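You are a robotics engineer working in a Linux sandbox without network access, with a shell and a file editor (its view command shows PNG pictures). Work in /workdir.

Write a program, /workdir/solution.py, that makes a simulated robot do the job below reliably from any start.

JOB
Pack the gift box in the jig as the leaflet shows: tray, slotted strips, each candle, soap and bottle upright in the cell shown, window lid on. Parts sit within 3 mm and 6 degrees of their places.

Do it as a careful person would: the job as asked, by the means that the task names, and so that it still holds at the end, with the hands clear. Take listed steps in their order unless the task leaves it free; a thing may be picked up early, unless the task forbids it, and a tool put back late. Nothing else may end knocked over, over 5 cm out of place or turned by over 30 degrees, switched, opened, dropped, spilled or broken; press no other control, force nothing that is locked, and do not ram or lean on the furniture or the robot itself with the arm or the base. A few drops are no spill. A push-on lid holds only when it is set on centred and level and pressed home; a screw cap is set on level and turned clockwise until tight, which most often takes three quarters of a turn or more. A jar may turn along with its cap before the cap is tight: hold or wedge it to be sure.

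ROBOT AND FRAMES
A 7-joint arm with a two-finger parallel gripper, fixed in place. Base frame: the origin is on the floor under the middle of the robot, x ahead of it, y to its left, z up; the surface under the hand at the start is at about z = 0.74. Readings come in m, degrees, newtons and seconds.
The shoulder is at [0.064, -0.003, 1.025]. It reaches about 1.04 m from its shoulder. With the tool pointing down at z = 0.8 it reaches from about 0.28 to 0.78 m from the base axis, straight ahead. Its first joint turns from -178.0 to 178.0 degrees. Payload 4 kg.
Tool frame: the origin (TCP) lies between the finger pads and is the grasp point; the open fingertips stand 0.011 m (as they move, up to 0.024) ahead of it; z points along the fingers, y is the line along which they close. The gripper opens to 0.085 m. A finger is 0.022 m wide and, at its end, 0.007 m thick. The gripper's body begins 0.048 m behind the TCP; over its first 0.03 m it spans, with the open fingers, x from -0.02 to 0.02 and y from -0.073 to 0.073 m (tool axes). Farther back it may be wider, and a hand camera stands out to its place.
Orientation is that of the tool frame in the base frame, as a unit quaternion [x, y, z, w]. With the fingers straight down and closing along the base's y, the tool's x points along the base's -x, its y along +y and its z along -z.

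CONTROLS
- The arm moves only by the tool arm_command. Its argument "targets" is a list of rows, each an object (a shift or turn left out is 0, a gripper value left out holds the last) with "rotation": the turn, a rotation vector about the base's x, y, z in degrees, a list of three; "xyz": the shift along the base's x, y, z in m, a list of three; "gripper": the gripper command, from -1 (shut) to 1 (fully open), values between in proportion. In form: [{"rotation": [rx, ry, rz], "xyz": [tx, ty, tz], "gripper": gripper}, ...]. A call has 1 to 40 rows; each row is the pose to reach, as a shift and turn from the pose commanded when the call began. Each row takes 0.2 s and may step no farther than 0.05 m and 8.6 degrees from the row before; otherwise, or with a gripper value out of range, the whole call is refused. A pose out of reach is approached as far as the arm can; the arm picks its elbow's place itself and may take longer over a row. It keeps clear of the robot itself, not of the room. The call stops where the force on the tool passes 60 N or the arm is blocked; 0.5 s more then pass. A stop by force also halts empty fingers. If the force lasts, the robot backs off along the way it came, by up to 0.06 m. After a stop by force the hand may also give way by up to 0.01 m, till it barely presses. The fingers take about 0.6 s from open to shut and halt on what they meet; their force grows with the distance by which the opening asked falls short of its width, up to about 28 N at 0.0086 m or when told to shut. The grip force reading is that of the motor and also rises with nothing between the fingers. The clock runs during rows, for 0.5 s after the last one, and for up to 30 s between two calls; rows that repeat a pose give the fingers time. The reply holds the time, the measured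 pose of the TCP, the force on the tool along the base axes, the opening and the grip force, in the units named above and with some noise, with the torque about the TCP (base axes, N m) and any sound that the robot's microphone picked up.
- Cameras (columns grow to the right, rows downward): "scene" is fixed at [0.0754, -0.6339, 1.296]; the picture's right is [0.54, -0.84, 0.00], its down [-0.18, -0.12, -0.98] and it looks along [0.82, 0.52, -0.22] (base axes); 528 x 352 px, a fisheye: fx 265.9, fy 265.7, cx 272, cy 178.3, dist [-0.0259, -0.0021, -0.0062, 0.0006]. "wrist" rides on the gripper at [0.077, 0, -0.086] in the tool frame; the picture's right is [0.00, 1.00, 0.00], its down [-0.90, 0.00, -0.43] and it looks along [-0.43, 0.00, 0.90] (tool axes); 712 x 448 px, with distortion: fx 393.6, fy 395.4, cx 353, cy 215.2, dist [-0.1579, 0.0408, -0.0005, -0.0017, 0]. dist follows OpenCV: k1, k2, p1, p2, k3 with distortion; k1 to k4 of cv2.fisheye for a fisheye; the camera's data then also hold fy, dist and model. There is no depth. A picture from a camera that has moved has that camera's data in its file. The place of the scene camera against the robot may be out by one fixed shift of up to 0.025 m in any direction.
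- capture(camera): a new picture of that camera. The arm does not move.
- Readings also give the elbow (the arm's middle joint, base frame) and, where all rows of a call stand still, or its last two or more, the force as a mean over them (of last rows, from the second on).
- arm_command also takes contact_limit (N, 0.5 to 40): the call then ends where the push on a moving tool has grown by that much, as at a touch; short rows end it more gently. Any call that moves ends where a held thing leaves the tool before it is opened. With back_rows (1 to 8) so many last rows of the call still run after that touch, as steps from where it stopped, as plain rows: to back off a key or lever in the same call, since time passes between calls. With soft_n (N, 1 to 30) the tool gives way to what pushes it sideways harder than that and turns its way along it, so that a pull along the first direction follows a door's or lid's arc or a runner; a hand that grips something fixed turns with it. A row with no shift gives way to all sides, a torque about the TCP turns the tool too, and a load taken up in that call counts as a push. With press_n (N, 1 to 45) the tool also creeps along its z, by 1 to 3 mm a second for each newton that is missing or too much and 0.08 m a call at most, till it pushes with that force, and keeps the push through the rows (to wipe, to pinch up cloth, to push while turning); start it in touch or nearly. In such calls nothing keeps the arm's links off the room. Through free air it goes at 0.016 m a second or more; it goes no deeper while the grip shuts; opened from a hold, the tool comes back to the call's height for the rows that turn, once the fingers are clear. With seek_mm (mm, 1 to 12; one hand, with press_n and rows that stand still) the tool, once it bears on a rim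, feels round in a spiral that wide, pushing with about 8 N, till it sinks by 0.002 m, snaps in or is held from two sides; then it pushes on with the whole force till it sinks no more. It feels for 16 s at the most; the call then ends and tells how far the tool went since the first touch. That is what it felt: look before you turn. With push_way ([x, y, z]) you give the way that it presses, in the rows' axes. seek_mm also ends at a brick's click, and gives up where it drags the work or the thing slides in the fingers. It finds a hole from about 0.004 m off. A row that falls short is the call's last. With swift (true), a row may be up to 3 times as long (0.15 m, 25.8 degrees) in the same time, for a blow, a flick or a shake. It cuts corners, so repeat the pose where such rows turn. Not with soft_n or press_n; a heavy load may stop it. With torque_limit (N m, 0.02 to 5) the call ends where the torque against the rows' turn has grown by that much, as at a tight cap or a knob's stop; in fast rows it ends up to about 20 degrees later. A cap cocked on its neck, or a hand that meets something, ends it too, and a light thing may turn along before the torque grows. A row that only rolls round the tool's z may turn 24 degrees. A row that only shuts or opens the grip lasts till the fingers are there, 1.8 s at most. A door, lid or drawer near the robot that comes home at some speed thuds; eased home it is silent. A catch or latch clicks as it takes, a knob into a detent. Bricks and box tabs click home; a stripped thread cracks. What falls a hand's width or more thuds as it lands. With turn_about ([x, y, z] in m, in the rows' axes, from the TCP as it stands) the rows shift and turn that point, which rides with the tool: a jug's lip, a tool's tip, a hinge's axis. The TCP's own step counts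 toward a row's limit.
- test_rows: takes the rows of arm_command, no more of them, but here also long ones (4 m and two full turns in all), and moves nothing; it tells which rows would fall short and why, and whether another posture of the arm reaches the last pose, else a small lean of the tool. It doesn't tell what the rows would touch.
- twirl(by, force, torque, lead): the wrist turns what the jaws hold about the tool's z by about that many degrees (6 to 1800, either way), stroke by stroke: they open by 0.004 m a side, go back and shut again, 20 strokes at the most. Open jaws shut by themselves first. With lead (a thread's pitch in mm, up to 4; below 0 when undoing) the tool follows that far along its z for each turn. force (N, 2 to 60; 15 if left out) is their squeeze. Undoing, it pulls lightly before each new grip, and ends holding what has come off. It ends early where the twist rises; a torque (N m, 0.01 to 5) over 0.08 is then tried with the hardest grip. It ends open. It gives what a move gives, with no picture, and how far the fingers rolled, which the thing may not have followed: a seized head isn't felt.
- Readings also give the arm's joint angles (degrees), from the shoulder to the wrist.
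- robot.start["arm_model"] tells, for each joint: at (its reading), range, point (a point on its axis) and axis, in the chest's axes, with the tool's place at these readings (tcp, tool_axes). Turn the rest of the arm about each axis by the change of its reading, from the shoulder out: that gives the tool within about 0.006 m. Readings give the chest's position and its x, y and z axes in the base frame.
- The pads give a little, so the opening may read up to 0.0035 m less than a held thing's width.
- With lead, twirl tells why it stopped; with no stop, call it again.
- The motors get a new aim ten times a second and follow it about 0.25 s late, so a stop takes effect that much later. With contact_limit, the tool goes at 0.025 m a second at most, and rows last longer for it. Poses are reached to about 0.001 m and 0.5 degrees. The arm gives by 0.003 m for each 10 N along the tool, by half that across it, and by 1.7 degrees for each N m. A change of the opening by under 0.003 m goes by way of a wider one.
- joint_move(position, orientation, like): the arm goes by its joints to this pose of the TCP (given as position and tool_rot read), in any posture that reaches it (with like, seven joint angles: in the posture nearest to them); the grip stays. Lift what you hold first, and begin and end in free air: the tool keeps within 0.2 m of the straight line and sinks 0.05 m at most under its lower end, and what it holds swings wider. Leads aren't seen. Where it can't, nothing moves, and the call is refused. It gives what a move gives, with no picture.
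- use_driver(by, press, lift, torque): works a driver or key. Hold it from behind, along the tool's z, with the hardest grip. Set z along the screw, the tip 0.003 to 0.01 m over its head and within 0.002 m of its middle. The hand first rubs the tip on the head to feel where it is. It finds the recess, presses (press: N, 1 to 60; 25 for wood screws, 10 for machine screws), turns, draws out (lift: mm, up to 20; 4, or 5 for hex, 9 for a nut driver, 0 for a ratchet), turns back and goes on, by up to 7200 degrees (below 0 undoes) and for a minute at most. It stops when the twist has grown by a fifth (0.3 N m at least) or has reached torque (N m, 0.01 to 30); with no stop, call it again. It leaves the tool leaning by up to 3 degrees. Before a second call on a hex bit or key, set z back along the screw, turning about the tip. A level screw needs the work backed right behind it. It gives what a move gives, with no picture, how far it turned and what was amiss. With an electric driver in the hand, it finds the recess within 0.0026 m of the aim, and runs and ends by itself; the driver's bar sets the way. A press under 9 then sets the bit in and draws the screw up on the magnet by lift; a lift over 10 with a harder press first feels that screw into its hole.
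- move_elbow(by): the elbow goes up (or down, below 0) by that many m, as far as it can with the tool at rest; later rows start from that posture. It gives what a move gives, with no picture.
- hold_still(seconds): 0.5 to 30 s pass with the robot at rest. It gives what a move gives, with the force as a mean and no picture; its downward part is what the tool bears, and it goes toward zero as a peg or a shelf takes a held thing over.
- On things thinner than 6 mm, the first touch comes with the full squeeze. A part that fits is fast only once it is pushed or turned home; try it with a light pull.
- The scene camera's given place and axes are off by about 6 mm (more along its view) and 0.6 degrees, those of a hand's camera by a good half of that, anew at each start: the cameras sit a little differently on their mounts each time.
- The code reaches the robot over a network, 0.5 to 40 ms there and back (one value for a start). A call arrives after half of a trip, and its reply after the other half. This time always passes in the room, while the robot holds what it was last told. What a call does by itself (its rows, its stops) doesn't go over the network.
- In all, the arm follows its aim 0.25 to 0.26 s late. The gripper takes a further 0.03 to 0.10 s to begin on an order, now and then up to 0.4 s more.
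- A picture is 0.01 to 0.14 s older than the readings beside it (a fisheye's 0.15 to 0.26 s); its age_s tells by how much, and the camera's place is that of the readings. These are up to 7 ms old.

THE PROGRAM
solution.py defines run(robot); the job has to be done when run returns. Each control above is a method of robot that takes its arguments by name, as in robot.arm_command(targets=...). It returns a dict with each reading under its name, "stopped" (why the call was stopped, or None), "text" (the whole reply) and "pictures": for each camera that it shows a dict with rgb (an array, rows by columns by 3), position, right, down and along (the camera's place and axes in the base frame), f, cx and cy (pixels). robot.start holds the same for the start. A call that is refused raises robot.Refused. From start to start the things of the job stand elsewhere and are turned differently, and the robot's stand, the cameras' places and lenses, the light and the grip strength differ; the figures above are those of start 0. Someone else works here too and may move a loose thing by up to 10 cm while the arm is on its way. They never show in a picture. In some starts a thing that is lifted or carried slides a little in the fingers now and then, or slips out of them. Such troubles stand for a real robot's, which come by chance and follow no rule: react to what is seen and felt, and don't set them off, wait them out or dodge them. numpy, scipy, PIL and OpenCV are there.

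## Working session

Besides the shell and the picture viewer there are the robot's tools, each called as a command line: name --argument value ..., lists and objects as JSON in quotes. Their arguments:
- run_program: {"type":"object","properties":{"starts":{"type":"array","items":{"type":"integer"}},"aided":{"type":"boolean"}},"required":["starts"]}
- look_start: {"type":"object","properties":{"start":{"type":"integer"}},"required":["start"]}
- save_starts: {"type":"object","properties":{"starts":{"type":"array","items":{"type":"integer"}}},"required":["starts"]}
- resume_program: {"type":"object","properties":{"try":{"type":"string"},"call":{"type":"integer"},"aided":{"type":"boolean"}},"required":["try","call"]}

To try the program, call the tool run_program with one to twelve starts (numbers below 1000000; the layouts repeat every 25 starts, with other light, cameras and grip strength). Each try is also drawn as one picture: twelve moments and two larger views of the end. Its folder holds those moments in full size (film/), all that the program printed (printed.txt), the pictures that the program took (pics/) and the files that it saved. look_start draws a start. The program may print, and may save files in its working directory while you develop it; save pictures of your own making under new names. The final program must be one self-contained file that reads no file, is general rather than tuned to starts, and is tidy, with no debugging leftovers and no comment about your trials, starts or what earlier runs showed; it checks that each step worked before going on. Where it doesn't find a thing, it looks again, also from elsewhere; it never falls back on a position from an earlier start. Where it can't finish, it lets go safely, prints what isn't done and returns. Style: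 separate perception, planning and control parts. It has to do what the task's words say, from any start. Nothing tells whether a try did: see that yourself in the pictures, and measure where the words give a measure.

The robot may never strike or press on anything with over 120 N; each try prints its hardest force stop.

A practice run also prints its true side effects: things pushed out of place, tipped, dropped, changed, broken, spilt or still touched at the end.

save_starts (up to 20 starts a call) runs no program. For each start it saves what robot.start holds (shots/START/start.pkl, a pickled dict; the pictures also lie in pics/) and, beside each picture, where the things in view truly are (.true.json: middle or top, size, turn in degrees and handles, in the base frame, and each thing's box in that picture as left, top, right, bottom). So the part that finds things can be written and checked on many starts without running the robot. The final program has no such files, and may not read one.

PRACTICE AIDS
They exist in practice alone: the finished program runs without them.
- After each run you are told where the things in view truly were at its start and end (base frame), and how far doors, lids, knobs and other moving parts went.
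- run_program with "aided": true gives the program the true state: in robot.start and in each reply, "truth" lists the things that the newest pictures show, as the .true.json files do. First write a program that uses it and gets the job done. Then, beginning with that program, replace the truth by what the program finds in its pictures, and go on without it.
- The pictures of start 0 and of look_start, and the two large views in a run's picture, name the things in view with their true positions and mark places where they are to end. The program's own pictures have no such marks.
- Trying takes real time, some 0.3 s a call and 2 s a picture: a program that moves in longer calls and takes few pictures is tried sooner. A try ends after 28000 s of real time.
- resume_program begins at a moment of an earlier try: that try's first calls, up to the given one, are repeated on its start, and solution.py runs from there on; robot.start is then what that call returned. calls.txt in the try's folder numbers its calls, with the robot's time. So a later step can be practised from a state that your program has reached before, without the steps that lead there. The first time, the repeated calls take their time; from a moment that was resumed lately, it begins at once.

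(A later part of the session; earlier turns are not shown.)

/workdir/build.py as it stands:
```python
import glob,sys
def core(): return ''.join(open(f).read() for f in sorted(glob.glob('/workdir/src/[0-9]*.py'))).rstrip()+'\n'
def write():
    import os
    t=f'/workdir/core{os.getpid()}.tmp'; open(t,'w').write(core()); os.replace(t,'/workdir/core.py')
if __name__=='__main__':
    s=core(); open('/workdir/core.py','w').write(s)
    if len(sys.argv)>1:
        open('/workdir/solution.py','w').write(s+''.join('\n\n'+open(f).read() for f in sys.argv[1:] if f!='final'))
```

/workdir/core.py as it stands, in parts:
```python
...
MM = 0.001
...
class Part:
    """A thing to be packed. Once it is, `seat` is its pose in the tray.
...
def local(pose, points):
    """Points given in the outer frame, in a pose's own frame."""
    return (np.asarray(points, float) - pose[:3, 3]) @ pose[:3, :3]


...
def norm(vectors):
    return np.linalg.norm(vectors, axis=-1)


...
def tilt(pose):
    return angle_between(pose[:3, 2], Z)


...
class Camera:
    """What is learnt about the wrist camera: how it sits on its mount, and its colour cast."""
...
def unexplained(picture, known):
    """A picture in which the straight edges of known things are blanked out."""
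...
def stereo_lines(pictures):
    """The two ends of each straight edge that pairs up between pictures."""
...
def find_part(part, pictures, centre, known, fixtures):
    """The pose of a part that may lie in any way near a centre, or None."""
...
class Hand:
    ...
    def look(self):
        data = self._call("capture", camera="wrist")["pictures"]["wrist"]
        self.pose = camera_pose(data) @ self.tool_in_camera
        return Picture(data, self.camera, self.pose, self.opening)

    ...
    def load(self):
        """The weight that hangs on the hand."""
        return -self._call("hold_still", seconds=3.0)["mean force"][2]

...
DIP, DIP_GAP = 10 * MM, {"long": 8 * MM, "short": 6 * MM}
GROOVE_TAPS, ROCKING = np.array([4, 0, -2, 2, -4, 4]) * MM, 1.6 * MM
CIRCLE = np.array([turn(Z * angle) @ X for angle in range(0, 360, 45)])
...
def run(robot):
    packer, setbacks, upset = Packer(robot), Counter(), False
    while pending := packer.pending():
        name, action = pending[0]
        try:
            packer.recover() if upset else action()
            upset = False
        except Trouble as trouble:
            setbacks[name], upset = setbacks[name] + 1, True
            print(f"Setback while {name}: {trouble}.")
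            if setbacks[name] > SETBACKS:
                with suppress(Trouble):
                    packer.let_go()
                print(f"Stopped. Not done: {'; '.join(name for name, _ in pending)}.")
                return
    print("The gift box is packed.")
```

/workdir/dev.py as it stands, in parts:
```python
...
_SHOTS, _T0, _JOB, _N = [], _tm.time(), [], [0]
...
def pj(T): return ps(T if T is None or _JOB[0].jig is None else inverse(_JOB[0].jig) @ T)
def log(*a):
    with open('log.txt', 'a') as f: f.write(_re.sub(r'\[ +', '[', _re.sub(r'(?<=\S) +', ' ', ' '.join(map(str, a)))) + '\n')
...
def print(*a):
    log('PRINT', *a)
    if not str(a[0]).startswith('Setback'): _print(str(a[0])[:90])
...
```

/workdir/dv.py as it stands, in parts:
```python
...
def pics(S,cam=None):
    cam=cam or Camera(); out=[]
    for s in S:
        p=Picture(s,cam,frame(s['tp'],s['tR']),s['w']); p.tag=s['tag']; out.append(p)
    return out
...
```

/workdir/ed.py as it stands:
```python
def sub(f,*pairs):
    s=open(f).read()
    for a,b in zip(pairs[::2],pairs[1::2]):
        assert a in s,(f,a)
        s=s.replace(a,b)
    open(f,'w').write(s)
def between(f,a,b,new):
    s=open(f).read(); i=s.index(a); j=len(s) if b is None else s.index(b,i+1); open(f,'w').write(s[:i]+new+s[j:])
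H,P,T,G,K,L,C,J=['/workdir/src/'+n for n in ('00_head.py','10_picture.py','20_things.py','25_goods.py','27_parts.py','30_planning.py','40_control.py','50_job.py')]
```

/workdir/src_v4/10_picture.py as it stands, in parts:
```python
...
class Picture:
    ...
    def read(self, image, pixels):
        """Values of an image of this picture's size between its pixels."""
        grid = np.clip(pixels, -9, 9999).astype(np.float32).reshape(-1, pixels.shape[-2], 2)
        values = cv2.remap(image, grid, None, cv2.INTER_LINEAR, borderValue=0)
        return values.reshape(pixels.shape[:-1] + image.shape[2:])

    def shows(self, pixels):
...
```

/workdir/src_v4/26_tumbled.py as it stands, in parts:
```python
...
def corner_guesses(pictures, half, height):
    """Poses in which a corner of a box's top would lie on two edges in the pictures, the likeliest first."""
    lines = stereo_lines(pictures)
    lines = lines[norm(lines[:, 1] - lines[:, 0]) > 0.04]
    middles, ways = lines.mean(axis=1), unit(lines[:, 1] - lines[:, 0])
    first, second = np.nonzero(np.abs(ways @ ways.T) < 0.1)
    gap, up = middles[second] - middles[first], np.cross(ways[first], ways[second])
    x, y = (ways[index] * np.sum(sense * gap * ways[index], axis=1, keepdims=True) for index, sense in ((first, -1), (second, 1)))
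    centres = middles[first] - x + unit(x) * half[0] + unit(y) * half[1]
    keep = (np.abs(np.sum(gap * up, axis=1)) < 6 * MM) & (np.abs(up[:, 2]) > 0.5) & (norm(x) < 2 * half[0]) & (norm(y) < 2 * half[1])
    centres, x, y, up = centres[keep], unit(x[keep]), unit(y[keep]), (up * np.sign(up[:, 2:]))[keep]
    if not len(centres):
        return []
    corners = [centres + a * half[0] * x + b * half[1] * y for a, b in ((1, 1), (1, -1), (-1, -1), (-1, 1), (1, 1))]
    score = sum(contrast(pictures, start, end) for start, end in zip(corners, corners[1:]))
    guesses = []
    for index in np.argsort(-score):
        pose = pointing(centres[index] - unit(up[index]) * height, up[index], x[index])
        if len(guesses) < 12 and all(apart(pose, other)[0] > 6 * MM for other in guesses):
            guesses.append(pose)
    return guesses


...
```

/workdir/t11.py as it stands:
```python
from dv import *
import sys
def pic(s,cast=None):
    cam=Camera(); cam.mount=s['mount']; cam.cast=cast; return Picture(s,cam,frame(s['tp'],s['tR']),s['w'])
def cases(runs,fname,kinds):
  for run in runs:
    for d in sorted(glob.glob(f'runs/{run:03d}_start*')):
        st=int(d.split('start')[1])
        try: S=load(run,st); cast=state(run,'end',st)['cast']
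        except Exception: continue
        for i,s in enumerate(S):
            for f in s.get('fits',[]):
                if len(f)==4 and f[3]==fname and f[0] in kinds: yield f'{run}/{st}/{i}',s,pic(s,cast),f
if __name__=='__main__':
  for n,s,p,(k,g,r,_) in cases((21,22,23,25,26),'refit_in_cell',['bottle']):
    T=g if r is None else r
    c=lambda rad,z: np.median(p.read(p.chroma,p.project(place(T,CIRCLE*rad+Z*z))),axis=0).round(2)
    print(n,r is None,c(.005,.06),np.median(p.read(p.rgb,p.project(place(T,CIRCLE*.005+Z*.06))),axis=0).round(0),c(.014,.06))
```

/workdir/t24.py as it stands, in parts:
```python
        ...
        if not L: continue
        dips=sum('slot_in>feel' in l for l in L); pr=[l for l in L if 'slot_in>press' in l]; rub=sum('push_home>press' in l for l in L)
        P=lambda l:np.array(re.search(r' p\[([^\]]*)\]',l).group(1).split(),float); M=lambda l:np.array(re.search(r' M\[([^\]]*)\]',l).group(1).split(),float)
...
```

```bash
cd /workdir && f(){ sed 's/pack_strip>//; s/slot_in>//; s/ e\[[^]]*\]//' | cut -c1-150; }; for s in 102 106; do echo "== $s"; n=$(grep -n "did not go down" runs/047_start$s/log.txt | cut -d: -f1); sed -n "$((n-32)),$((n+3))p" runs/047_start$s/log.txt | f; done
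```

```text
== 102
#178 t318 fetch>put_down>release>grip n1 0.0 p[106.1 -4.8 64.9] F[-0.2 -0.5 0. ] M[-0.01 0.01 0.01] w46.0 
#179 t319 fetch>put_down>release n4 0.0 p[105.9 -4.8 139.3] F[0.4 -0. -0.5] M[0.02 0.01 -0.01] w46.0 
#180 t322 fetch>travel>travel n11 0.0 p[155.4 9.5 120.3] F[-0.6 -0.6 -0.5] M[-0.01 0.02 -0.02] w42.7 
TAKE short [88.1 2. 41.3] yaw 89.74 lean [0.46 90.03] tilt 90 w3/42 lift25 slant65
#181 t324 fetch>take n3 0.2 p[156.1 7.3 72.6] F[-0.2 -0. 0.1] M[0.02 0.02 -0.03] w42.7 
#182 t325 fetch>take>feel n6 0.2 p[130.4 8.2 60.6] F[0.4 -0.2 0.2] M[0.03 -0. 0.01] w42.7 
#183 t326 fetch>take>grip n1 0.0 p[130.5 8.2 60.5] F[1.3 -0.7 -0.6] M[-0.01 0.02 -0.02] w3.3 
#184 t330 carry>bring>travel>travel n14 0.3 p[-52.2 6.4 128.9] F[-0. 0.3 0.2] M[0.01 0. -0.02] w2.6 
#185 PIC 41 carry
    refit_held short [-52.7 -0.8 78.9] yaw 90.10 lean [0.25 -0.04] moved [-0.8 0.2 -0. ] [-0. 0. -0.] 0.68/34 0.62/31 0.66/35
    refit_rim tray [-0. 1.6 0.1] yaw 0.07 lean [0.01 -0.09] moved [-0.4 0.9 0.1] [0. -0.1 -0.1] 0.85/151 0.85/151
#186 t331 slot_in n3 0.2 p[-53.4 13.2 104.8] F[-0. 0.2 -0.6] M[0.03 0.05 -0.01] w2.6 
#187 t332 feel n2 0.2 p[-52.6 10.9 92.2] F[-0.4 0.4 -0.5] M[-0. 0.04 -0.04] w2.6 
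#188 t337 meet_wall>press n24 0.3 p[-52.7 18.9 92.3] F[-1.2 0.9 0.2] M[-0.02 -0.11 0. ] w2.6 
#189 t340 press n10 0.3 p[-53.3 12.7 80.3] F[-2.6 0.3 -1.2] M[0.03 -0.15 0.02] w2.6 
#190 t341 slot_in n1 0.4 p[-52.7 12. 80.4] F[-0.5 0.2 1.2] M[-0.01 -0.01 -0.01] w2.6 
#191 t343 push_home>feel n7 0.6 p[-52.3 10.6 59.9] F[-0.4 0.6 -1.5] M[0. 0.03 0.04] w2.6 STOP row 7: touch 
#192 t344 push_home>press n2 0.2 p[-52.6 10.6 59.9] F[-4. 1.2 -6.1] M[-0.04 -0.02 0.06] w2.6 
#193 t344 push_home>press n2 0.2 p[-53.2 10.7 59.7] F[-0.7 1.9 -2.3] M[-0.1 -0.03 0.07] w3.2 
#194 t345 push_home>press n2 0.1 p[-53.2 9.5 60. ] F[1.1 -0.8 -1.6] M[-0. -0.05 0. ] w2.7 
#195 t346 push_home>press n2 0.3 p[-52. 10.6 59.8] F[-1.1 -1.3 -3.7] M[0.05 -0.12 0.01] w2.7 
#196 t347 push_home>feel n3 0.3 p[-52. 10.3 59.8] F[-0.7 -0.7 -0.8] M[-0.04 0.01 0. ] w2.7 STOP row 3: touch 
#197 t348 push_home>press n2 0.2 p[-52.4 10.7 59.9] F[-5.1 2.9 -4.9] M[-0.07 0.08 0.12] w2.7 
#198 t349 push_home>press n2 0.2 p[-53.5 10.6 59.8] F[-0.9 1.6 -2.5] M[-0.06 -0.01 0.07] w3.2 
#199 t350 push_home>press n2 0.4 p[-52.9 8.2 59.4] F[-0.4 -0.6 -2.9] M[0.02 -0.01 -0.03] w2.9 
#200 t351 push_home>press n2 0.2 p[-50.3 10.3 59.6] F[-3.2 -0.7 -6.7] M[0. 0.05 -0.01] w2.9 
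#201 t352 push_home>feel n3 0.1 p[-50.3 10. 59.7] F[0.1 -0.2 -0.9] M[-0.01 0.06 0.04] w2.9 STOP row 3: touch 
#202 t353 push_home>press n2 0.3 p[-50.7 10.6 59.7] F[-5.1 2.1 -4.9] M[-0.07 0.02 0.07] w2.9 
#203 t354 push_home>press n2 0.2 p[-53.7 10.9 59.8] F[-0.8 0.8 -0.8] M[-0.02 -0.06 -0. ] w2.9 
#204 t355 push_home>press n2 0.5 p[-50.2 7.8 59.5] F[-0.1 -1.5 -2.1] M[0.04 -0.01 0.07] w2.9 
#205 t356 push_home>press n2 0.1 p[-50. 10.2 59.6] F[-2.7 -3.9 -4.1] M[0.11 -0. 0.08] w2.9 
#206 t357 push_home>feel n3 0.0 p[-50.2 9.8 59.7] F[-0.3 -0.7 -1.1] M[0.01 0. 0.01] w2.9 STOP row 3: touch 
TROUBLE the strip did not go down | push_home
#207 t365 back_off>ease_out n37 0.0 p[-50.2 8.8 95.3] F[-0.1 -0.2 -0.3] M[0.01 -0.01 0.01] w2.9 
#208 t366 back_off>ease_out n2 0.0 p[-50.2 9.2 125.1] F[-0.7 -0.1 -0.7] M[-0. 0.02 -0.03] w2.9 
#209 t369 back_off>ease_out>load p[-50.3 9. 124.7] F[-0.1 0.1 1. ] M[0.01 -0.02 0. ] w2.9 
== 106
#50 t78 fetch>take>settle n1 0.1 p[-260.7 -40.4 28.9] F[0.1 0.1 -0.5] M[-0.01 -0.01 0.03] w17.9 
#51 t79 fetch>take>grip n1 0.0 p[-260.9 -40.6 27.8] F[-1. -0.6 -0.2] M[-0.01 -0. 0.02] w2.5 
#52 t83 carry>bring>travel>travel n13 0.2 p[37.7 26. 120.2] F[0.1 0.1 0.2] M[0. -0.03 -0.01] w2.5 
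#53 PIC 19 carry
    refit_held long [-0.4 25.7 79.6] yaw 0.14 lean [-0.09 -0.34] moved [-0.1 -0.2 -0. ] [0. 0. 0.] 0.98/54 0.96/53 1.00/55
    refit_rim tray [0.8 -0.8 -0.1] yaw -0.18 lean [0.03 0.03] moved [1.2 0. -0.1] [0. 0. -0.2] 0.93/105 0.92/104
#54 t84 slot_in n2 0.1 p[38.7 24.8 90. ] F[1.1 0.5 -0.1] M[-0.01 -0.01 0. ] w2.5 
#55 t84 settle n1 0.1 p[36.4 24.8 90.9] F[0.8 -0.8 0.7] M[0. 0.04 0.02] w2.5 
#56 t85 settle n1 0.1 p[37.1 26. 91.3] F[0.2 -0.5 0.3] M[0.01 0.01 -0.03] w2.5 
#57 t86 feel n3 0.1 p[34.4 26.2 77.1] F[0.3 -0.1 -0.8] M[-0.02 -0.01 0.04] w2.5 
#58 t87 meet_wall n2 0.1 p[34.4 30.1 76.3] F[0.2 0.4 -0.4] M[-0.01 -0. 0. ] w2.5 
#59 t93 meet_wall>press n24 0.2 p[41. 30.3 76.8] F[-1.8 -0.8 -0.1] M[-0. -0.06 0.03] w2.5 
#60 t94 meet_wall n2 0.2 p[36.1 25.8 76.8] F[0.8 0.6 -0.1] M[0.02 0.02 -0.01] w2.5 
#61 t97 meet_wall>press n14 0.2 p[44.3 25.9 77. ] F[-1.1 0.5 0.8] M[-0.01 -0.02 0. ] w2.5 
#62 t99 press n10 0.1 p[41.4 25.8 69.9] F[-1.6 1.6 -0.1] M[0.01 -0.01 -0.02] w2.5 
#63 t100 slot_in n1 0.2 p[40.2 25.2 70.2] F[0.4 -1.3 0. ] M[0.02 0.11 0.04] w2.5 
#64 t101 push_home>feel n7 0.5 p[37.8 25.4 65.4] F[0.4 -0.3 0.8] M[0.01 0.01 0.07] w2.5 STOP row 4: touch 
#65 t102 push_home>press n2 0.4 p[38.1 27.5 64.8] F[0.7 0.3 -3.1] M[-0.05 -0.16 -0.03] w2.5 
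#66 t103 push_home>press n2 0.3 p[37.6 25.9 64.7] F[2.3 -1. -2.6] M[0.05 -0.36 -0.06] w2.5 
#67 t104 push_home>press n2 0.4 p[37.5 25.7 64.9] F[1.8 -2.8 -3. ] M[0.12 -0.29 -0.01] w2.5 
#68 t105 push_home>press n2 0.3 p[37.5 25. 64.8] F[0. -4.8 -2.1] M[0.08 -0.3 0.02] w3.3 
#69 t106 push_home>feel n6 0.3 p[37.4 25.1 64.1] F[0.2 -0.9 -1. ] M[0.02 -0.01 0.04] w2.6 STOP row 3: touch 
#70 t107 push_home>press n2 0.1 p[38.2 26.7 63.8] F[0. 2. -4.5] M[-0.03 -0.11 -0.06] w2.6 
#71 t108 push_home>press n2 0.2 p[37.6 26.9 63.3] F[3.1 0.1 -3.2] M[0.04 -0.19 -0.01] w2.6 
#72 t109 push_home>press n2 0.6 p[37.6 24.6 63. ] F[3.1 -3.1 -1.6] M[0.09 -0.16 0.11] w3.2 
#73 t110 push_home>press n2 0.3 p[37.4 24.5 62.6] F[1.1 -2.6 -2.1] M[0.1 -0.13 0.07] w3.2 
#74 t111 push_home>feel n5 0.4 p[37.4 24.5 61. ] F[-0.6 0.3 -0.5] M[-0.01 -0.01 0.02] w2.8 STOP row 3: touch 
#75 t112 push_home>press n2 0.3 p[38.5 27. 59.6] F[0.6 0.6 -2.9] M[-0.04 -0.08 0.04] w2.8 
#76 t113 push_home>press n2 0.3 p[37.7 27.1 60. ] F[5.2 -0.8 -1.2] M[0.02 -0.28 0.03] w2.8 
#77 t114 push_home>press n2 0.2 p[34.2 22.2 59. ] F[3.1 -2.8 -2. ] M[0.06 -0.05 0.07] w3.5 
#78 t115 push_home>press n2 0.2 p[36.8 22.1 57.7] F[-3.2 -0.6 -0.1] M[0.04 -0.09 0.13] w3.5 
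#79 t116 push_home>feel n4 0.8 p[37.5 22.4 53.3] F[0.4 -0.3 -0.9] M[0. 0.03 0.06] w3.5 STOP row 3: touch 
TROUBLE the strip did not go down | push_home
#80 t123 back_off>ease_out n34 0.2 p[39. 24.1 87. ] F[0.5 0.2 0.2] M[0.04 0.01 -0.02] w3.1 
#81 t124 back_off>ease_out n2 0.0 p[38.7 23.6 117. ] F[0.3 -0.1 -0.3] M[0. -0. 0.01] w3.1 
#82 t128 back_off>ease_out>load p[38.7 23.7 117. ] F[-0.4 0.1 -0.7] M[-0. 0.07 0.01] w3.1 
```

```bash
cd /workdir && cat > e.py <<'E'
from ed import *
sub(P,'''        grid = np.clip(pixels, -9, 9999).astype(np.float32).reshape(-1, pixels.shape[-2], 2)
        values = cv2.remap(image, grid, None, cv2.INTER_LINEAR, borderValue=0)
        return values.reshape(pixels.shape[:-1] + image.shape[2:])
''','''        spots = np.clip(pixels, -9, 9999).astype(np.float32).reshape(1, -1, 2)
        values = [cv2.remap(image, spots[:, first:first + REMAP_LIMIT], None, cv2.INTER_LINEAR, borderValue=0)[0]
                  for first in range(0, spots.shape[1], REMAP_LIMIT)]
        return np.concatenate(values or [np.zeros(0)]).reshape(pixels.shape[:-1] + image.shape[2:])
''')
sub('/workdir/src/26_tumbled.py','''    lines = lines[norm(lines[:, 1] - lines[:, 0]) > 0.04]
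''','''    lengths = norm(lines[:, 1] - lines[:, 0])
    lines = lines[np.argsort(-lengths)[:min(700, np.sum(lengths > 0.04))]]
''')
sub(J,'GROOVE_TAPS, ROCKING = np.array([4, 0, -2, 2, -4, 4]) * MM','GROOVE_TAPS, ROCKING = np.array([4, 0, -1, 1, -2, 2, 0, -3, 3, -1, 1, -4, 4]) * MM',
'        except Trouble as trouble:\n            setbacks','        except (Trouble, ValueError, IndexError, cv2.error) as trouble:  # an odd picture can upset a fit, too\n            setbacks')
E
python3 e.py; sed -n 1,86p src/10_picture.py; cat > exp/tr.py <<'E'
def go(job):
    job.hand.look()
    for t in _SHOTS[-1]['truth']:
        if 'tray' in t['name'] or 'long' in t['name']: log('TRUTH',t['name'],(local(job.jig,t['centre'])*1000).round(0),{k:v for k,v in t.items() if k not in('name','centre','box')})
    log(pj(job.hand.pose))
E
sed -n 62,66p runs/047_start106/calls.txt | cut -c1-150
```

```text
# ======================================================================================
# Perception: pictures
# ======================================================================================

# A colour is a stretch in the plane (log red/green, log blue/green), which shade hardly
# changes, with a tolerance. The bench top serves as the white balance.
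BENCH_CHROMA = np.array([-0.11, -0.22])
COLOURS = {
    "bench": [((-0.11, -0.22), (-0.12, -0.23), 0.06)],
    "grey": [((0.02, 0.02), (0.05, -0.03), 0.06)],
    "paper": [((0.09, -0.12), (0.10, -0.14), 0.05)],
    "jig": [((0.28, -0.20), (0.52, -0.45), 0.07)],
    "kraft": [((0.27, -0.38), (0.58, -0.90), 0.12)],
    "brown": [((0.28, -0.26), (0.55, -0.85), 0.15), ((0.28, -0.20), (0.52, -0.45), 0.09)],
    "ribbon": [((0.66, 0.05), (0.90, 0.14), 0.11)],
    "candle": [((-0.24, -0.40), (-0.50, -0.75), 0.12)],
    "soap": [((0.38, 0.00), (0.52, 0.06), 0.13)],
    "cap": [((0.08, -0.07), (0.18, 0.05), 0.14)],
    "amber": [((0.74, 0.35), (0.86, -1.40), 0.17)],
}


class Camera:
    """What is learnt about the wrist camera: how it sits on its mount, and its colour cast."""

    def __init__(self):
        self.mount = np.zeros(6)
        self.cast = None

    def balance(self, chroma):
        centre = BENCH_CHROMA
        for radius in (0.09, 0.06, 0.04):
            near = chroma[norm(chroma - centre) < radius]
            if len(near) < 200:
                return np.zeros(2)
            centre = np.median(near, axis=0)
        self.cast = centre - BENCH_CHROMA
        return self.cast


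def camera_pose(data):
    u, _, v = np.linalg.svd(np.column_stack([data["right"], data["down"], data["along"]]))
    return frame(data["position"], u @ v)


class Picture:
    """A picture of the wrist camera, with the hand's pose and opening at that moment."""

    def __init__(self, data, camera, tool, opening):
        self.camera, self.tool = camera, tool
        self.rgb = np.asarray(data["rgb"], np.float32)
        self.nominal = camera_pose(data)
        self.focal = np.array([data["f"], data.get("fy", data["f"])])
        self.centre = np.array([data["cx"], data["cy"]])
        self.distortion = np.array(data.get("dist", np.zeros(5)), float)
        self.logs = np.log(cv2.GaussianBlur(self.rgb, (0, 0), 0.8) + 2)
        chroma = self.logs[..., [0, 2]] - self.logs[..., [1]]
        cast = camera.balance(chroma[::4, ::4]) if camera.cast is None else camera.cast
        self.chroma = (chroma - cast).astype(np.float32)
        self.free = self._free_of_fingers(opening)
        self._colours = {}

    def pose(self, mount=None):
        mount = self.camera.mount if mount is None else mount
        return self.nominal @ frame(mount[:3], turn(mount[3:]))

    @property
    def eye(self):
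        return self.pose()[:3, 3]

    def project(self, points, mount=None):
        seen = local(self.pose(mount), points)
        ideal = seen[..., :2] / np.maximum(seen[..., 2:], 1e-3)
        x, y = ideal[..., 0], ideal[..., 1]
        r2 = np.minimum(x * x + y * y, 3)
        k1, k2, p1, p2, k3 = self.distortion
        skew = np.stack([2 * p1 * x * y + p2 * (r2 + 2 * x * x), p1 * (r2 + 2 * y * y) + 2 * p2 * x * y], -1)
        bent = ideal * (1 + r2 * (k1 + r2 * (k2 + r2 * k3)))[..., None] + skew * (r2 < 3)[..., None]
        return bent * self.focal + self.centre

    def rays(self, pixels):
        bent = (np.asarray(pixels, float).reshape(-1, 1, 2) - self.centre) / self.focal
        ideal = cv2.undistortPoints(bent, np.eye(3), self.distortion).reshape(-1, 2)
        return unit(np.column_stack([ideal, np.ones(len(ideal))]) @ self.pose()[:3, :3].T)

    def colour(self, name):
62 99.4 s arm_command
63 100.2 s arm_command
64 101.3 s arm_command
65 102.3 s arm_command
66 103.2 s arm_command
```

```bash
cd /workdir && cat > e.py <<'E'
from ed import *
sub(P,'''    "amber": [((0.74, 0.35), (0.86, -1.40), 0.17)],
}
''','''    "amber": [((0.74, 0.35), (0.86, -1.40), 0.17)],
}
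REMAP_LIMIT = 30000  # OpenCV looks up no more points in a row
''')
E
python3 e.py && python3 build.py && cat > t29.py <<'E'
from t11 import *
import pickle
S=load(47,107); z=pickle.load(open('runs/047_start107/state_end.pkl','rb')); cam=Camera(); cam.mount,cam.cast=z['mount'],z['cast']
print([(i,s['tag']) for i,s in enumerate(S)][-8:])
P=pics(S[-3:],cam); parts=[Part(*p) for p in [z['tray']]+z['strips']+z['goods']]+[Part('jig',z['jig'])]; lid=Part(*z['lid'])
L=stereo_lines([unexplained(p,parts) for p in P]); print(len(L),(norm(L[:,1]-L[:,0])>.04).sum())
t0=time.time(); r=find_part(lid,P,lid.middle,parts,[]); print(time.time()-t0,(local(lid.pose,r[:3,3])*1e3).round(1),tilt(r))
E
python3 t29.py; python3 res.py 47 106 s05 exp/tr.py; grep "pack_lid" runs/047_start107/log.txt | cut -c1-120 | head -30
```

```text
[(63, 'pack_good>carry'), (64, 'pack_good'), (65, 'check_goods>measure_tray>measure_jig'), (66, 'check_goods'), (67, 'pack_lid>fetch>spot'), (68, 'pack_lid>fetch>seek'), (69, 'pack_lid>fetch>seek'), (70, 'pack_lid>fetch>seek')]
1071 851
2.8199350833892822 [-1.3 -0.4 -2.9] 0.13162640066821185
try 047_start106 call 45
#347 t525 pack_lid>fetch>travel>travel n10 e[1.7 2.8 -1. ] 0.3 p[-372.9 137. 149.1] F[0.1 0.2 -0.7] M[-0.02 -0.01 0.01] 
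#348 PIC 67 pack_lid>fetch>spot
#349 t527 pack_lid>fetch>take n3 e[-0.7 -2.4 0. ] 0.5 p[-374.3 131.9 99.8] F[0.1 0.2 0.2] M[0.01 0.01 0.02] w85.3 
#350 t530 pack_lid>fetch>take>feel n6 e[-2. -2.4 -0.2] 0.5 p[-373.8 130.5 71.1] F[-0.9 -0.1 0.3] M[0.01 -0.01 0.03] w85.
#351 t531 pack_lid>fetch>take>settle n1 e[-0.3 0.7 0.9] 0.2 p[-374.2 133.6 71.2] F[-0.9 0.3 0.3] M[-0.03 -0.02 0.02] w85
#352 t532 pack_lid>fetch>take>grip n1 e[2.9 0.2 -1.9] 0.3 p[-374.7 134.2 74.6] F[3.3 0.5 -1.7] M[-0.09 0.03 -0.15] w26.0
#353 t535 pack_lid>fetch>put_down>bring>travel>travel n12 e[-3.3 -0.6 0.6] 0.4 p[-309.2 -128.5 146.2] F[0.4 -0.3 0.6] M[
#354 t537 pack_lid>fetch>put_down n3 e[0.4 0.7 0.8] 0.2 p[-311.9 -127.7 108.9] F[0.7 0.2 -0.5] M[-0.01 0.03 0.03] w26.0 
#355 t539 pack_lid>fetch>put_down>feel n8 e[13.6 1.2 -11.2] 0.6 p[-311.3 -127.1 76.7] F[0.7 0.7 -0.1] M[0.02 0.07 0.03] 
#356 t540 pack_lid>fetch>put_down>release>grip n1 e[-0.1 -0.3 -0.1] 0.7 p[-311.1 -127.4 76.7] F[0.9 -0.2 -0.7] M[0.01 -0
#357 t541 pack_lid>fetch>put_down>release n4 e[0.9 -1.3 -2.8] 0.7 p[-309.5 -128.1 154.2] F[-0.2 -0.1 -1.2] M[-0.03 -0.01
#358 t544 pack_lid>fetch>seek>travel>travel n11 e[1.6 3.1 2. ] 0.4 p[-339.5 -212.2 294.6] F[0.1 0. -0.2] M[-0.04 -0.03 0
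#359 PIC 68 pack_lid>fetch>seek
#360 t548 pack_lid>fetch>seek>travel>travel n14 e[-1.2 0.2 -0.9] 0.3 p[-212.8 -204.8 278.8] F[0.1 0.2 0.5] M[-0.01 0.04 
#361 PIC 69 pack_lid>fetch>seek
#362 t551 pack_lid>fetch>seek>travel>travel n14 e[-1.3 -1.1 2. ] 0.1 p[-248.9 -87. 294.7] F[-0.2 -0.2 -0.2] M[0.01 0.01 
#363 PIC 70 pack_lid>fetch>seek
  File "solution.py", line 2486, in pack_lid
```

resume_program --try "047_start106" --call 64 --aided true

```text
start 106: the program ran to its end; ended at 102 s after 3 calls; force stops 0; side effects: gift long1 is still touched; picture: runs/048_start106/film.png
truly, at the start (base frame, m): kraft tray middle [0.605, 0.27, 0.766], turned -45.0 degrees; long strip middle [0.046, 0.593, 0.762], turned -44.0 degrees; long strip middle [0.069, 0.617, 0.762], turned -44.0 degrees; short strip middle [-0.022, 0.522, 0.762], turned -44.0 degrees; short strip middle [0.0, 0.546, 0.762], turned -44.0 degrees; short strip middle [0.023, 0.569, 0.762], turned -44.0 degrees; green candle middle [0.653, 0.015, 0.766], turned -80.0 degrees; oil bottle middle [0.28, 0.197, 0.77], turned -135.0 degrees; pink soap middle [0.38, 0.137, 0.773], turned -53.0 degrees; green candle middle [0.496, -0.019, 0.772], turned -127.0 degrees; oil bottle middle [0.183, 0.316, 0.77], turned -127.0 degrees; pink soap middle [0.466, 0.346, 0.771], turned 131.0 degrees; green candle middle [0.537, 0.074, 0.772], turned -139.0 degrees; oil bottle middle [0.593, -0.046, 0.77], turned 90.0 degrees; pink soap middle [0.472, 0.508, 0.767], turned 171.0 degrees; green candle middle [0.414, 0.058, 0.772], turned -3.0 degrees
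truly, at the end (base frame, m): kraft tray middle [0.31, 0.435, 0.774], turned -45.0 degrees; long strip middle [0.046, 0.593, 0.762], turned -44.0 degrees; long strip middle [0.328, 0.454, 0.796], turned -45.0 degrees; short strip middle [-0.022, 0.522, 0.762], turned -44.0 degrees; short strip middle [0.0, 0.546, 0.762], turned -44.0 degrees; short strip middle [0.023, 0.569, 0.762], turned -44.0 degrees; green candle middle [0.653, 0.015, 0.766], turned -80.0 degrees; oil bottle middle [0.28, 0.197, 0.77], turned -135.0 degrees; pink soap middle [0.38, 0.137, 0.773], turned -53.0 degrees; green candle middle [0.496, -0.019, 0.772], turned -127.0 degrees; oil bottle middle [0.183, 0.316, 0.77], turned -127.0 degrees; pink soap middle [0.466, 0.346, 0.771], turned 131.0 degrees; green candle middle [0.537, 0.074, 0.772], turned -139.0 degrees; oil bottle middle [0.593, -0.046, 0.77], turned 90.0 degrees; pink soap middle [0.472, 0.508, 0.767], turned 171.0 degrees; green candle middle [0.414, 0.058, 0.772], turned -3.0 degrees
```

```bash
cd /workdir && cat runs/048_start106/log.txt | cut -c1-220
```

```text
#48 PIC 0 
TRUTH kraft tray [-1. -1. 20.] {'size': [0.227, 0.168, 0.04], 'yaw': -45.0, 'tilt': 0, 'foot_top_z': [0.754, 0.794]}
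TRUTH long strip [-300. -75. 8.] {'size': [0.214, 0.003, 0.036], 'yaw': -44.0, 'tilt': 0, 'foot_top_z': [0.744, 0.78]}
TRUTH long strip [-1. 25. 42.] {'size': [0.214, 0.003, 0.036], 'yaw': -45.0, 'tilt': 6, 'foot_top_z': [0.768, 0.825]}
[38.3 25.5 65.3] yaw -0.05 lean [-179.93 0.16]
CHECKPOINT end 48 real 99
```

```bash
cd /workdir && cat tr.sh tt.py | cut -c1-200; ls runs/047_start101 runs/047_start101/film | head -60 | tr '\n' ' '; grep -A14 "check_goods>measure_tray>measure_jig" runs/047_start101/log.txt | grep "refit" | cut -c1-140
```

```text
#!/bin/bash
# troubles of a run
for d in /workdir/runs/$1_start*; do echo "== ${d##*/}: $(grep -h 'TROUBLE\|Error' $d/log.txt | grep -v 'raise ' | sed 's/TROUBLE //; s/pack_//g; s/; the commanded.*one//' | cut -c1-${2:-90} | uniq -c
"tt.py RUN START [kinds]: estimate minus truth, in jig axes"
from dv import *
import sys
NM={'tray':'kraft tray','long':'long strip','short':'short strip','candle':'green candle','soap':'pink soap','bottle':'oil bottle','lid':'window lid'}
def errs(run,start):
    for i,s in enumerate(load(run,start)):
        for k,g,r,name in s.get('fits',[]):
            if k not in NM or not s['truth']: continue
            p=Part(k,g if r is None else r); T=[t for t in s['truth'] if NM[k].split()[-1] in t['name'] and (k not in STRIP_LENGTH or k in t['name'])]
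            if not T: continue
            t=min(T,key=lambda t:norm(p.middle-t['centre']))
            yield i,s,k,name,r,(p.middle-t['centre'])@s['jig'][:3,:3]*1000,t,p
if __name__=='__main__':
    for i,s,k,name,r,e,t,p in errs(int(sys.argv[1]),int(sys.argv[2])):
        if not sys.argv[3:] or k in sys.argv[3:]: print(i,s['tag'].split('>')[-1],name,k,'NONE' if r is None else '',e.round(1),'true',(local(s['jig'],t['centre'])*1000).round(1),'tilt',t['tilt'],roun
runs/047_start101: calls.txt film film.png log.txt pics printed.txt shots.pkl solution.py state_end.pkl state_s01.pkl state_s02.pkl state_s03.pkl state_s04.pkl state_s05.pkl state_s06.pkl state_s07.pkl state_s08.pkl state_s09.pkl state_s10.pkl state_s11.pkl state_s12.pkl state_s13.pkl state_s14.pkl state_s15.pkl state_s16.pkl state_s17.pkl state_s18.pkl state_s19.pkl state_s20.pkl state_s21.pkl state_s22.pkl state_s23.pkl state_s24.pkl state_s25.pkl  runs/047_start101/film: 00_0s.png 01_29s.png 02_60s.png 03_87s.png 04_119s.png 05_152s.png 06_207s.png 07_259s.png 08_322s.png 09_404s.png 10_501s.png 11_616s.png     refit_jig jig [-0.1 -0.2 -0. ] yaw 0.05 lean [0. 0.] moved [-0.1 -0.2 -0. ] [0. 0. 0.] 1.00/121
    refit tray [-0.9 0.9 0.2] yaw 0.01 lean [0.05 -0.05] moved [-0.9 0.9 0.2] [0.1 -0.1 0. ] 0.11/10 0.97/171 0.59/158 0.63/172
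    refit_in_cell soap None 0.00/0
    refit_in_cell candle [-27.9 53.3 4. ] yaw 0.01 lean [-0. -0.] moved [-0.5 -0.5 0. ] [-0. -0. 0.] 0.89/16
    refit_in_cell bottle [23.5 53.2 4. ] yaw 0.01 lean [-0. 0.] moved [-2.2 -0.7 -0. ] [-0. 0. -0.] 1.00/36 0.80/16
    refit_in_cell soap [77.5 53.8 4. ] yaw 0.01 lean [-0. -0.] moved [-1.2 -0.1 0. ] [-0. -0. 0.] 1.00/26
    refit_in_cell bottle [-79.9 -0.1 4. ] yaw 0.01 lean [0. -0.] moved [0.5 -1. -0. ] [-0. -0. -0.] 1.00/22 1.00/5
    refit_in_cell soap [-27.3 0.6 4. ] yaw 0.01 lean [0. -0.] moved [0.1 -0.2 -0. ] [-0. 0. -0.] 1.00/28
    refit_in_cell candle None 0.60/18
    refit_in_cell bottle [77.7 0.5 4. ] yaw 0.01 lean [-0. 0.] moved [-1. -0.4 -0. ] [-0. 0. -0.] 1.00/36 0.80/16
    refit_in_cell candle [-80.7 -53.3 4. ] yaw 0.01 lean [0. -0.] moved [-0.4 -1.1 -0. ] [0. 0. 0.] 0.96/25
    refit_in_cell bottle [-27.9 -51.2 4. ] yaw 0.01 lean [0. -0.] moved [-0.6 1. -0. ] [0. -0. -0.] 1.00/36 0.80/16
    refit_in_cell soap [24.5 -52.2 4. ] yaw 0.01 lean [0. 0.] moved [-1.1 -0.1 -0. ] [0. 0. -0.] 1.00/24
    refit_in_cell candle [78.8 -52.4 4. ] yaw 0.01 lean [0. 0.] moved [0.2 -0.3 0. ] [-0. 0. 0.] 1.00/28
```

```bash
cd /workdir && ls && wc -l src/* && cat build.py && cat dev.py && cat cfg.py
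```

```text
a.log
base0.py
build.py
cfg.py
core.py
data.py
dev.py
dv.py
e.py
ed.py
exp
fault.py
fitjig.py
geo.py
kin.py
ld.py
lg.sh
mock.log
mock.py
mock2.py
mont.py
pics
res.py
runs
settle_stats.py
shots
sol_first.py
solution.py
src
src_v1
src_v2
src_v3
src_v4
start0
t.py
t1.py
t10.py
t11.py
t12.py
t13.py
t14.py
t15.py
t16.py
t17.py
t18.py
t19.py
t2.py
t20.py
t21.py
t22.py
t23.py
t24.py
t25.py
t26.py
t27.py
t28.py
t29.py
t3.py
t4.py
t5.py
t6.py
t7.py
t8.py
t9.py
tg.py
tr.py
tr.sh
tt.py
v
x5.npy
   191 src/00_head.py
   390 src/10_picture.py
   156 src/20_things.py
   220 src/25_goods.py
   249 src/26_tumbled.py
    98 src/27_parts.py
   434 src/30_planning.py
   113 src/40_control.py
   664 src/50_job.py
  2515 total
import glob,sys
def core(): return ''.join(open(f).read() for f in sorted(glob.glob('/workdir/src/[0-9]*.py'))).rstrip()+'\n'
def write():
    import os
    t=f'/workdir/core{os.getpid()}.tmp'; open(t,'w').write(core()); os.replace(t,'/workdir/core.py')
if __name__=='__main__':
    s=core(); open('/workdir/core.py','w').write(s)
    if len(sys.argv)>1:
        open('/workdir/solution.py','w').write(s+''.join('\n\n'+open(f).read() for f in sys.argv[1:] if f!='final'))
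import pickle as _pk, time as _tm, traceback as _tb, re as _re, zlib as _zl
np.set_printoptions(precision=4, suppress=True, linewidth=200)
_SHOTS, _T0, _JOB, _N = [], _tm.time(), [], [0]
def ps(T): return 'None' if T is None else f'{(T[:3,3]*1000).round(1)} yaw {bearing(T[:3,0]):.2f} lean {turn_vector(T[:3,:3]@turn(Z*-bearing(T[:3,0])))[:2].round(2)}'
def pj(T): return ps(T if T is None or _JOB[0].jig is None else inverse(_JOB[0].jig) @ T)
def log(*a):
    with open('log.txt', 'a') as f: f.write(_re.sub(r'\[ +', '[', _re.sub(r'(?<=\S) +', ' ', ' '.join(map(str, a)))) + '\n')
def _stack():
    return '>'.join(f.name for f in _tb.extract_stack() if f.name in _NAMES)
_call0 = Hand._call
def _call(self, control, **k):
    r = _call0(self, control, **k); _N[0] += 1
    if control == 'capture':
        c = dict(r['pictures']['wrist']); T = camera_pose(c) @ self.tool_in_camera
        c.update(tag=_stack(), tp=T[:3,3], tR=T[:3,:3], w=self.opening, truth=r.get('truth'), call=_N[0], mount=self.camera.mount.copy(), jig=_JOB[0].jig)
        _SHOTS.append(c); log(f'#{_N[0]} PIC {len(_SHOTS)-1} {_stack()}')
    else:
        e = ''
        if control == 'arm_command':
            row = k['targets'][-1]; want = frame(self.aim[:3,3] + row['xyz'], turn(row['rotation']) @ self.aim[:3,:3])
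            e = f'n{len(k["targets"])} e{(local(want,self.pose[:3,3])*1000).round(1)} {apart(self.pose,want)[1]:.1f}' + (f' J{self.joints.round()} model{posture(want)[0].round()} {posture(want)[1]:.3f}' if apart(self.pose,want)[0] > 5.5*MM and not self.stopped and 'press' not in _stack() and 'feel' not in _stack() else '')
        p = self.pose[:3,3] if _JOB[0].jig is None else local(_JOB[0].jig, self.pose[:3,3])
        log(f'#{_N[0]} t{r["time"]:.0f} {_stack()} {e} p{(p*1000).round(1)} F{(self.force@self.pose[:3,:3]).round(1)} M{(self.moment@self.pose[:3,:3]).round(2)} w{self.opening*1000:.1f}', ('STOP ' + _re.sub('the force on the tool changed by.*', 'touch', str(self.stopped)).replace('stopped in ', '')) if self.stopped else '', [l for l in r['text'].split('\n') if 'sound' in l or 'hear' in l] or '')
    return r
Hand._call = _call
_NAMES = {n for c in (Explorer, Handler, Packer, Hand) for n in vars(c)} - {'pending', 'view_round', '_call', 'follow', 'move', 'look', 'view_bench', 'view', 'go', 'carry_to_tray'}
_fit0 = fit_edges
_FITS = []
def fit_edges(guess, outline, pictures, reach, slack, calibrate=False):
    f = _fit0(guess, outline, pictures, reach, slack, calibrate); _FITS.append(f); return f
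def _wrap(name):
    f0 = globals()[name]
    def f(part, *a, **k):
        n = len(_FITS); r = f0(part, *a, **k)
        if not isinstance(part, Part): part = Part('tray' if 'rim' in name else 'lid' if 'lid' in name else 'jig', part)
        d = '' if r is None else f'moved {(local(part.pose, r[:3,3])*1000).round(1)} {turn_vector(part.pose[:3,:3].T@r[:3,:3]).round(1)}'
        if name == 'find_part': _SHOTS[-1].update(state=_pk.loads(_pk.dumps(_state())), mid=a[1], npic=len(a[0]), kind=part.kind)
        if _SHOTS: _SHOTS[-1].setdefault('fits', []).append((part.kind, part.pose.copy(), r, name))
        log('   ', name, part.kind, pj(r), d, ' '.join(f'{x.support:.2f}/{x.count}' for x in _FITS[n:][-6:])); return r
    globals()[name] = f
for _n in ('refit', 'refit_held', 'refit_in_cell', 'refit_rim', 'refit_jig', 'find_part', 'refit_seated_lid'): _wrap(_n)
_init0 = Explorer.__init__
def _init(self, robot): _JOB.append(self); self.jig = None; _init0(self, robot)
Explorer.__init__ = _init
_tinit = Trouble.__init__
def _trouble(self, *a): _tinit(self, *a); log('TROUBLE', *a, '|', _stack())
_print = print
def print(*a):
    log('PRINT', *a)
    if not str(a[0]).startswith('Setback'): _print(str(a[0])[:90])
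Trouble.__init__ = _trouble
def _state():
    j = _JOB[0]
    pk = lambda p: None if p is None else (p.kind, p.pose, p.seat, p.lost, p.fresh)
    return dict(bench=j.bench, jig=j.jig, pad=j.pad, plan=j.plan, layout=j.layout, tray=pk(j.tray), lid=pk(j.lid), strips=[pk(p) for p in j.strips], goods=[pk(p) for p in j.goods], mount=j.hand.camera.mount, cast=j.hand.camera.cast, home=j.tray_home, centred=j.centred, checked=j.checked)
_STEP = [0]
def checkpoint(name):
    _pk.dump(dict(_state(), call=_N[0], step=_STEP[0]), open(f'state_{name}.pkl', 'wb')); log('CHECKPOINT', name, _N[0], 'real', round(_tm.time() - _T0))
def restore(job, s):
    A = lambda x: None if x is None else np.array(x)
    un = lambda p: None if p is None else Part(p[0], A(p[1]), A(p[2]), *p[3:])
    job.bench, job.jig, job.pad, job.plan, job.layout = A(s['bench']), A(s['jig']), A(s['pad']), A(s['plan']), s['layout']
    job.tray, job.lid, job.strips, job.goods = un(s['tray']), un(s['lid']), [un(p) for p in s['strips']], [un(p) for p in s['goods']]
    job.hand.camera.mount, job.hand.camera.cast = np.array(s['mount']), np.array(s['cast']); _STEP[0] = s['step']
    job.tray_home, job.centred, job.checked = A(s.get('home')), s.get('centred', s['step'] > 10), s.get('checked', False)
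    if s['step'] > 4 and 'home' not in s: job.tray.seat = frame()
_UNTIL = [None]
class _Stop(Exception): pass
_pending0 = Packer.pending
def _pending(self):
    r = _pending0(self); n = 25 - len(r)
    if n > _STEP[0]: _STEP[0] = n; checkpoint(f's{n:02d}')
    if _UNTIL[0] and n >= _UNTIL[0] and not self.held: raise _Stop
    return r
Packer.pending = _pending
_main = run
def run(robot):
    try: _main(robot)
    except _Stop: pass
    except Exception: log(_tb.format_exc()); _print(_tb.format_exc()[-130:])
    finally:
        _pk.dump(_SHOTS, open('shots.pkl', 'wb'))
        if _JOB: checkpoint('end')

_take0 = Handler.take
def _take(self, part, grip):
    log('TAKE', part.kind, pj(part.pose), f'tilt {tilt(part.pose):.0f} w{grip.width*1000:.0f}/{grip.approach*1000:.0f} lift{tilt(grip.lift):.0f} slant{180-tilt(part.pose@grip.lift@grip.tool):.0f}'); _take0(self, part, grip)
Handler.take = _take
_RATE.update(tray=0.7, strip=0.45); _LIMIT.update(tray=1, strip=2); _UNTIL[0] = 11
```

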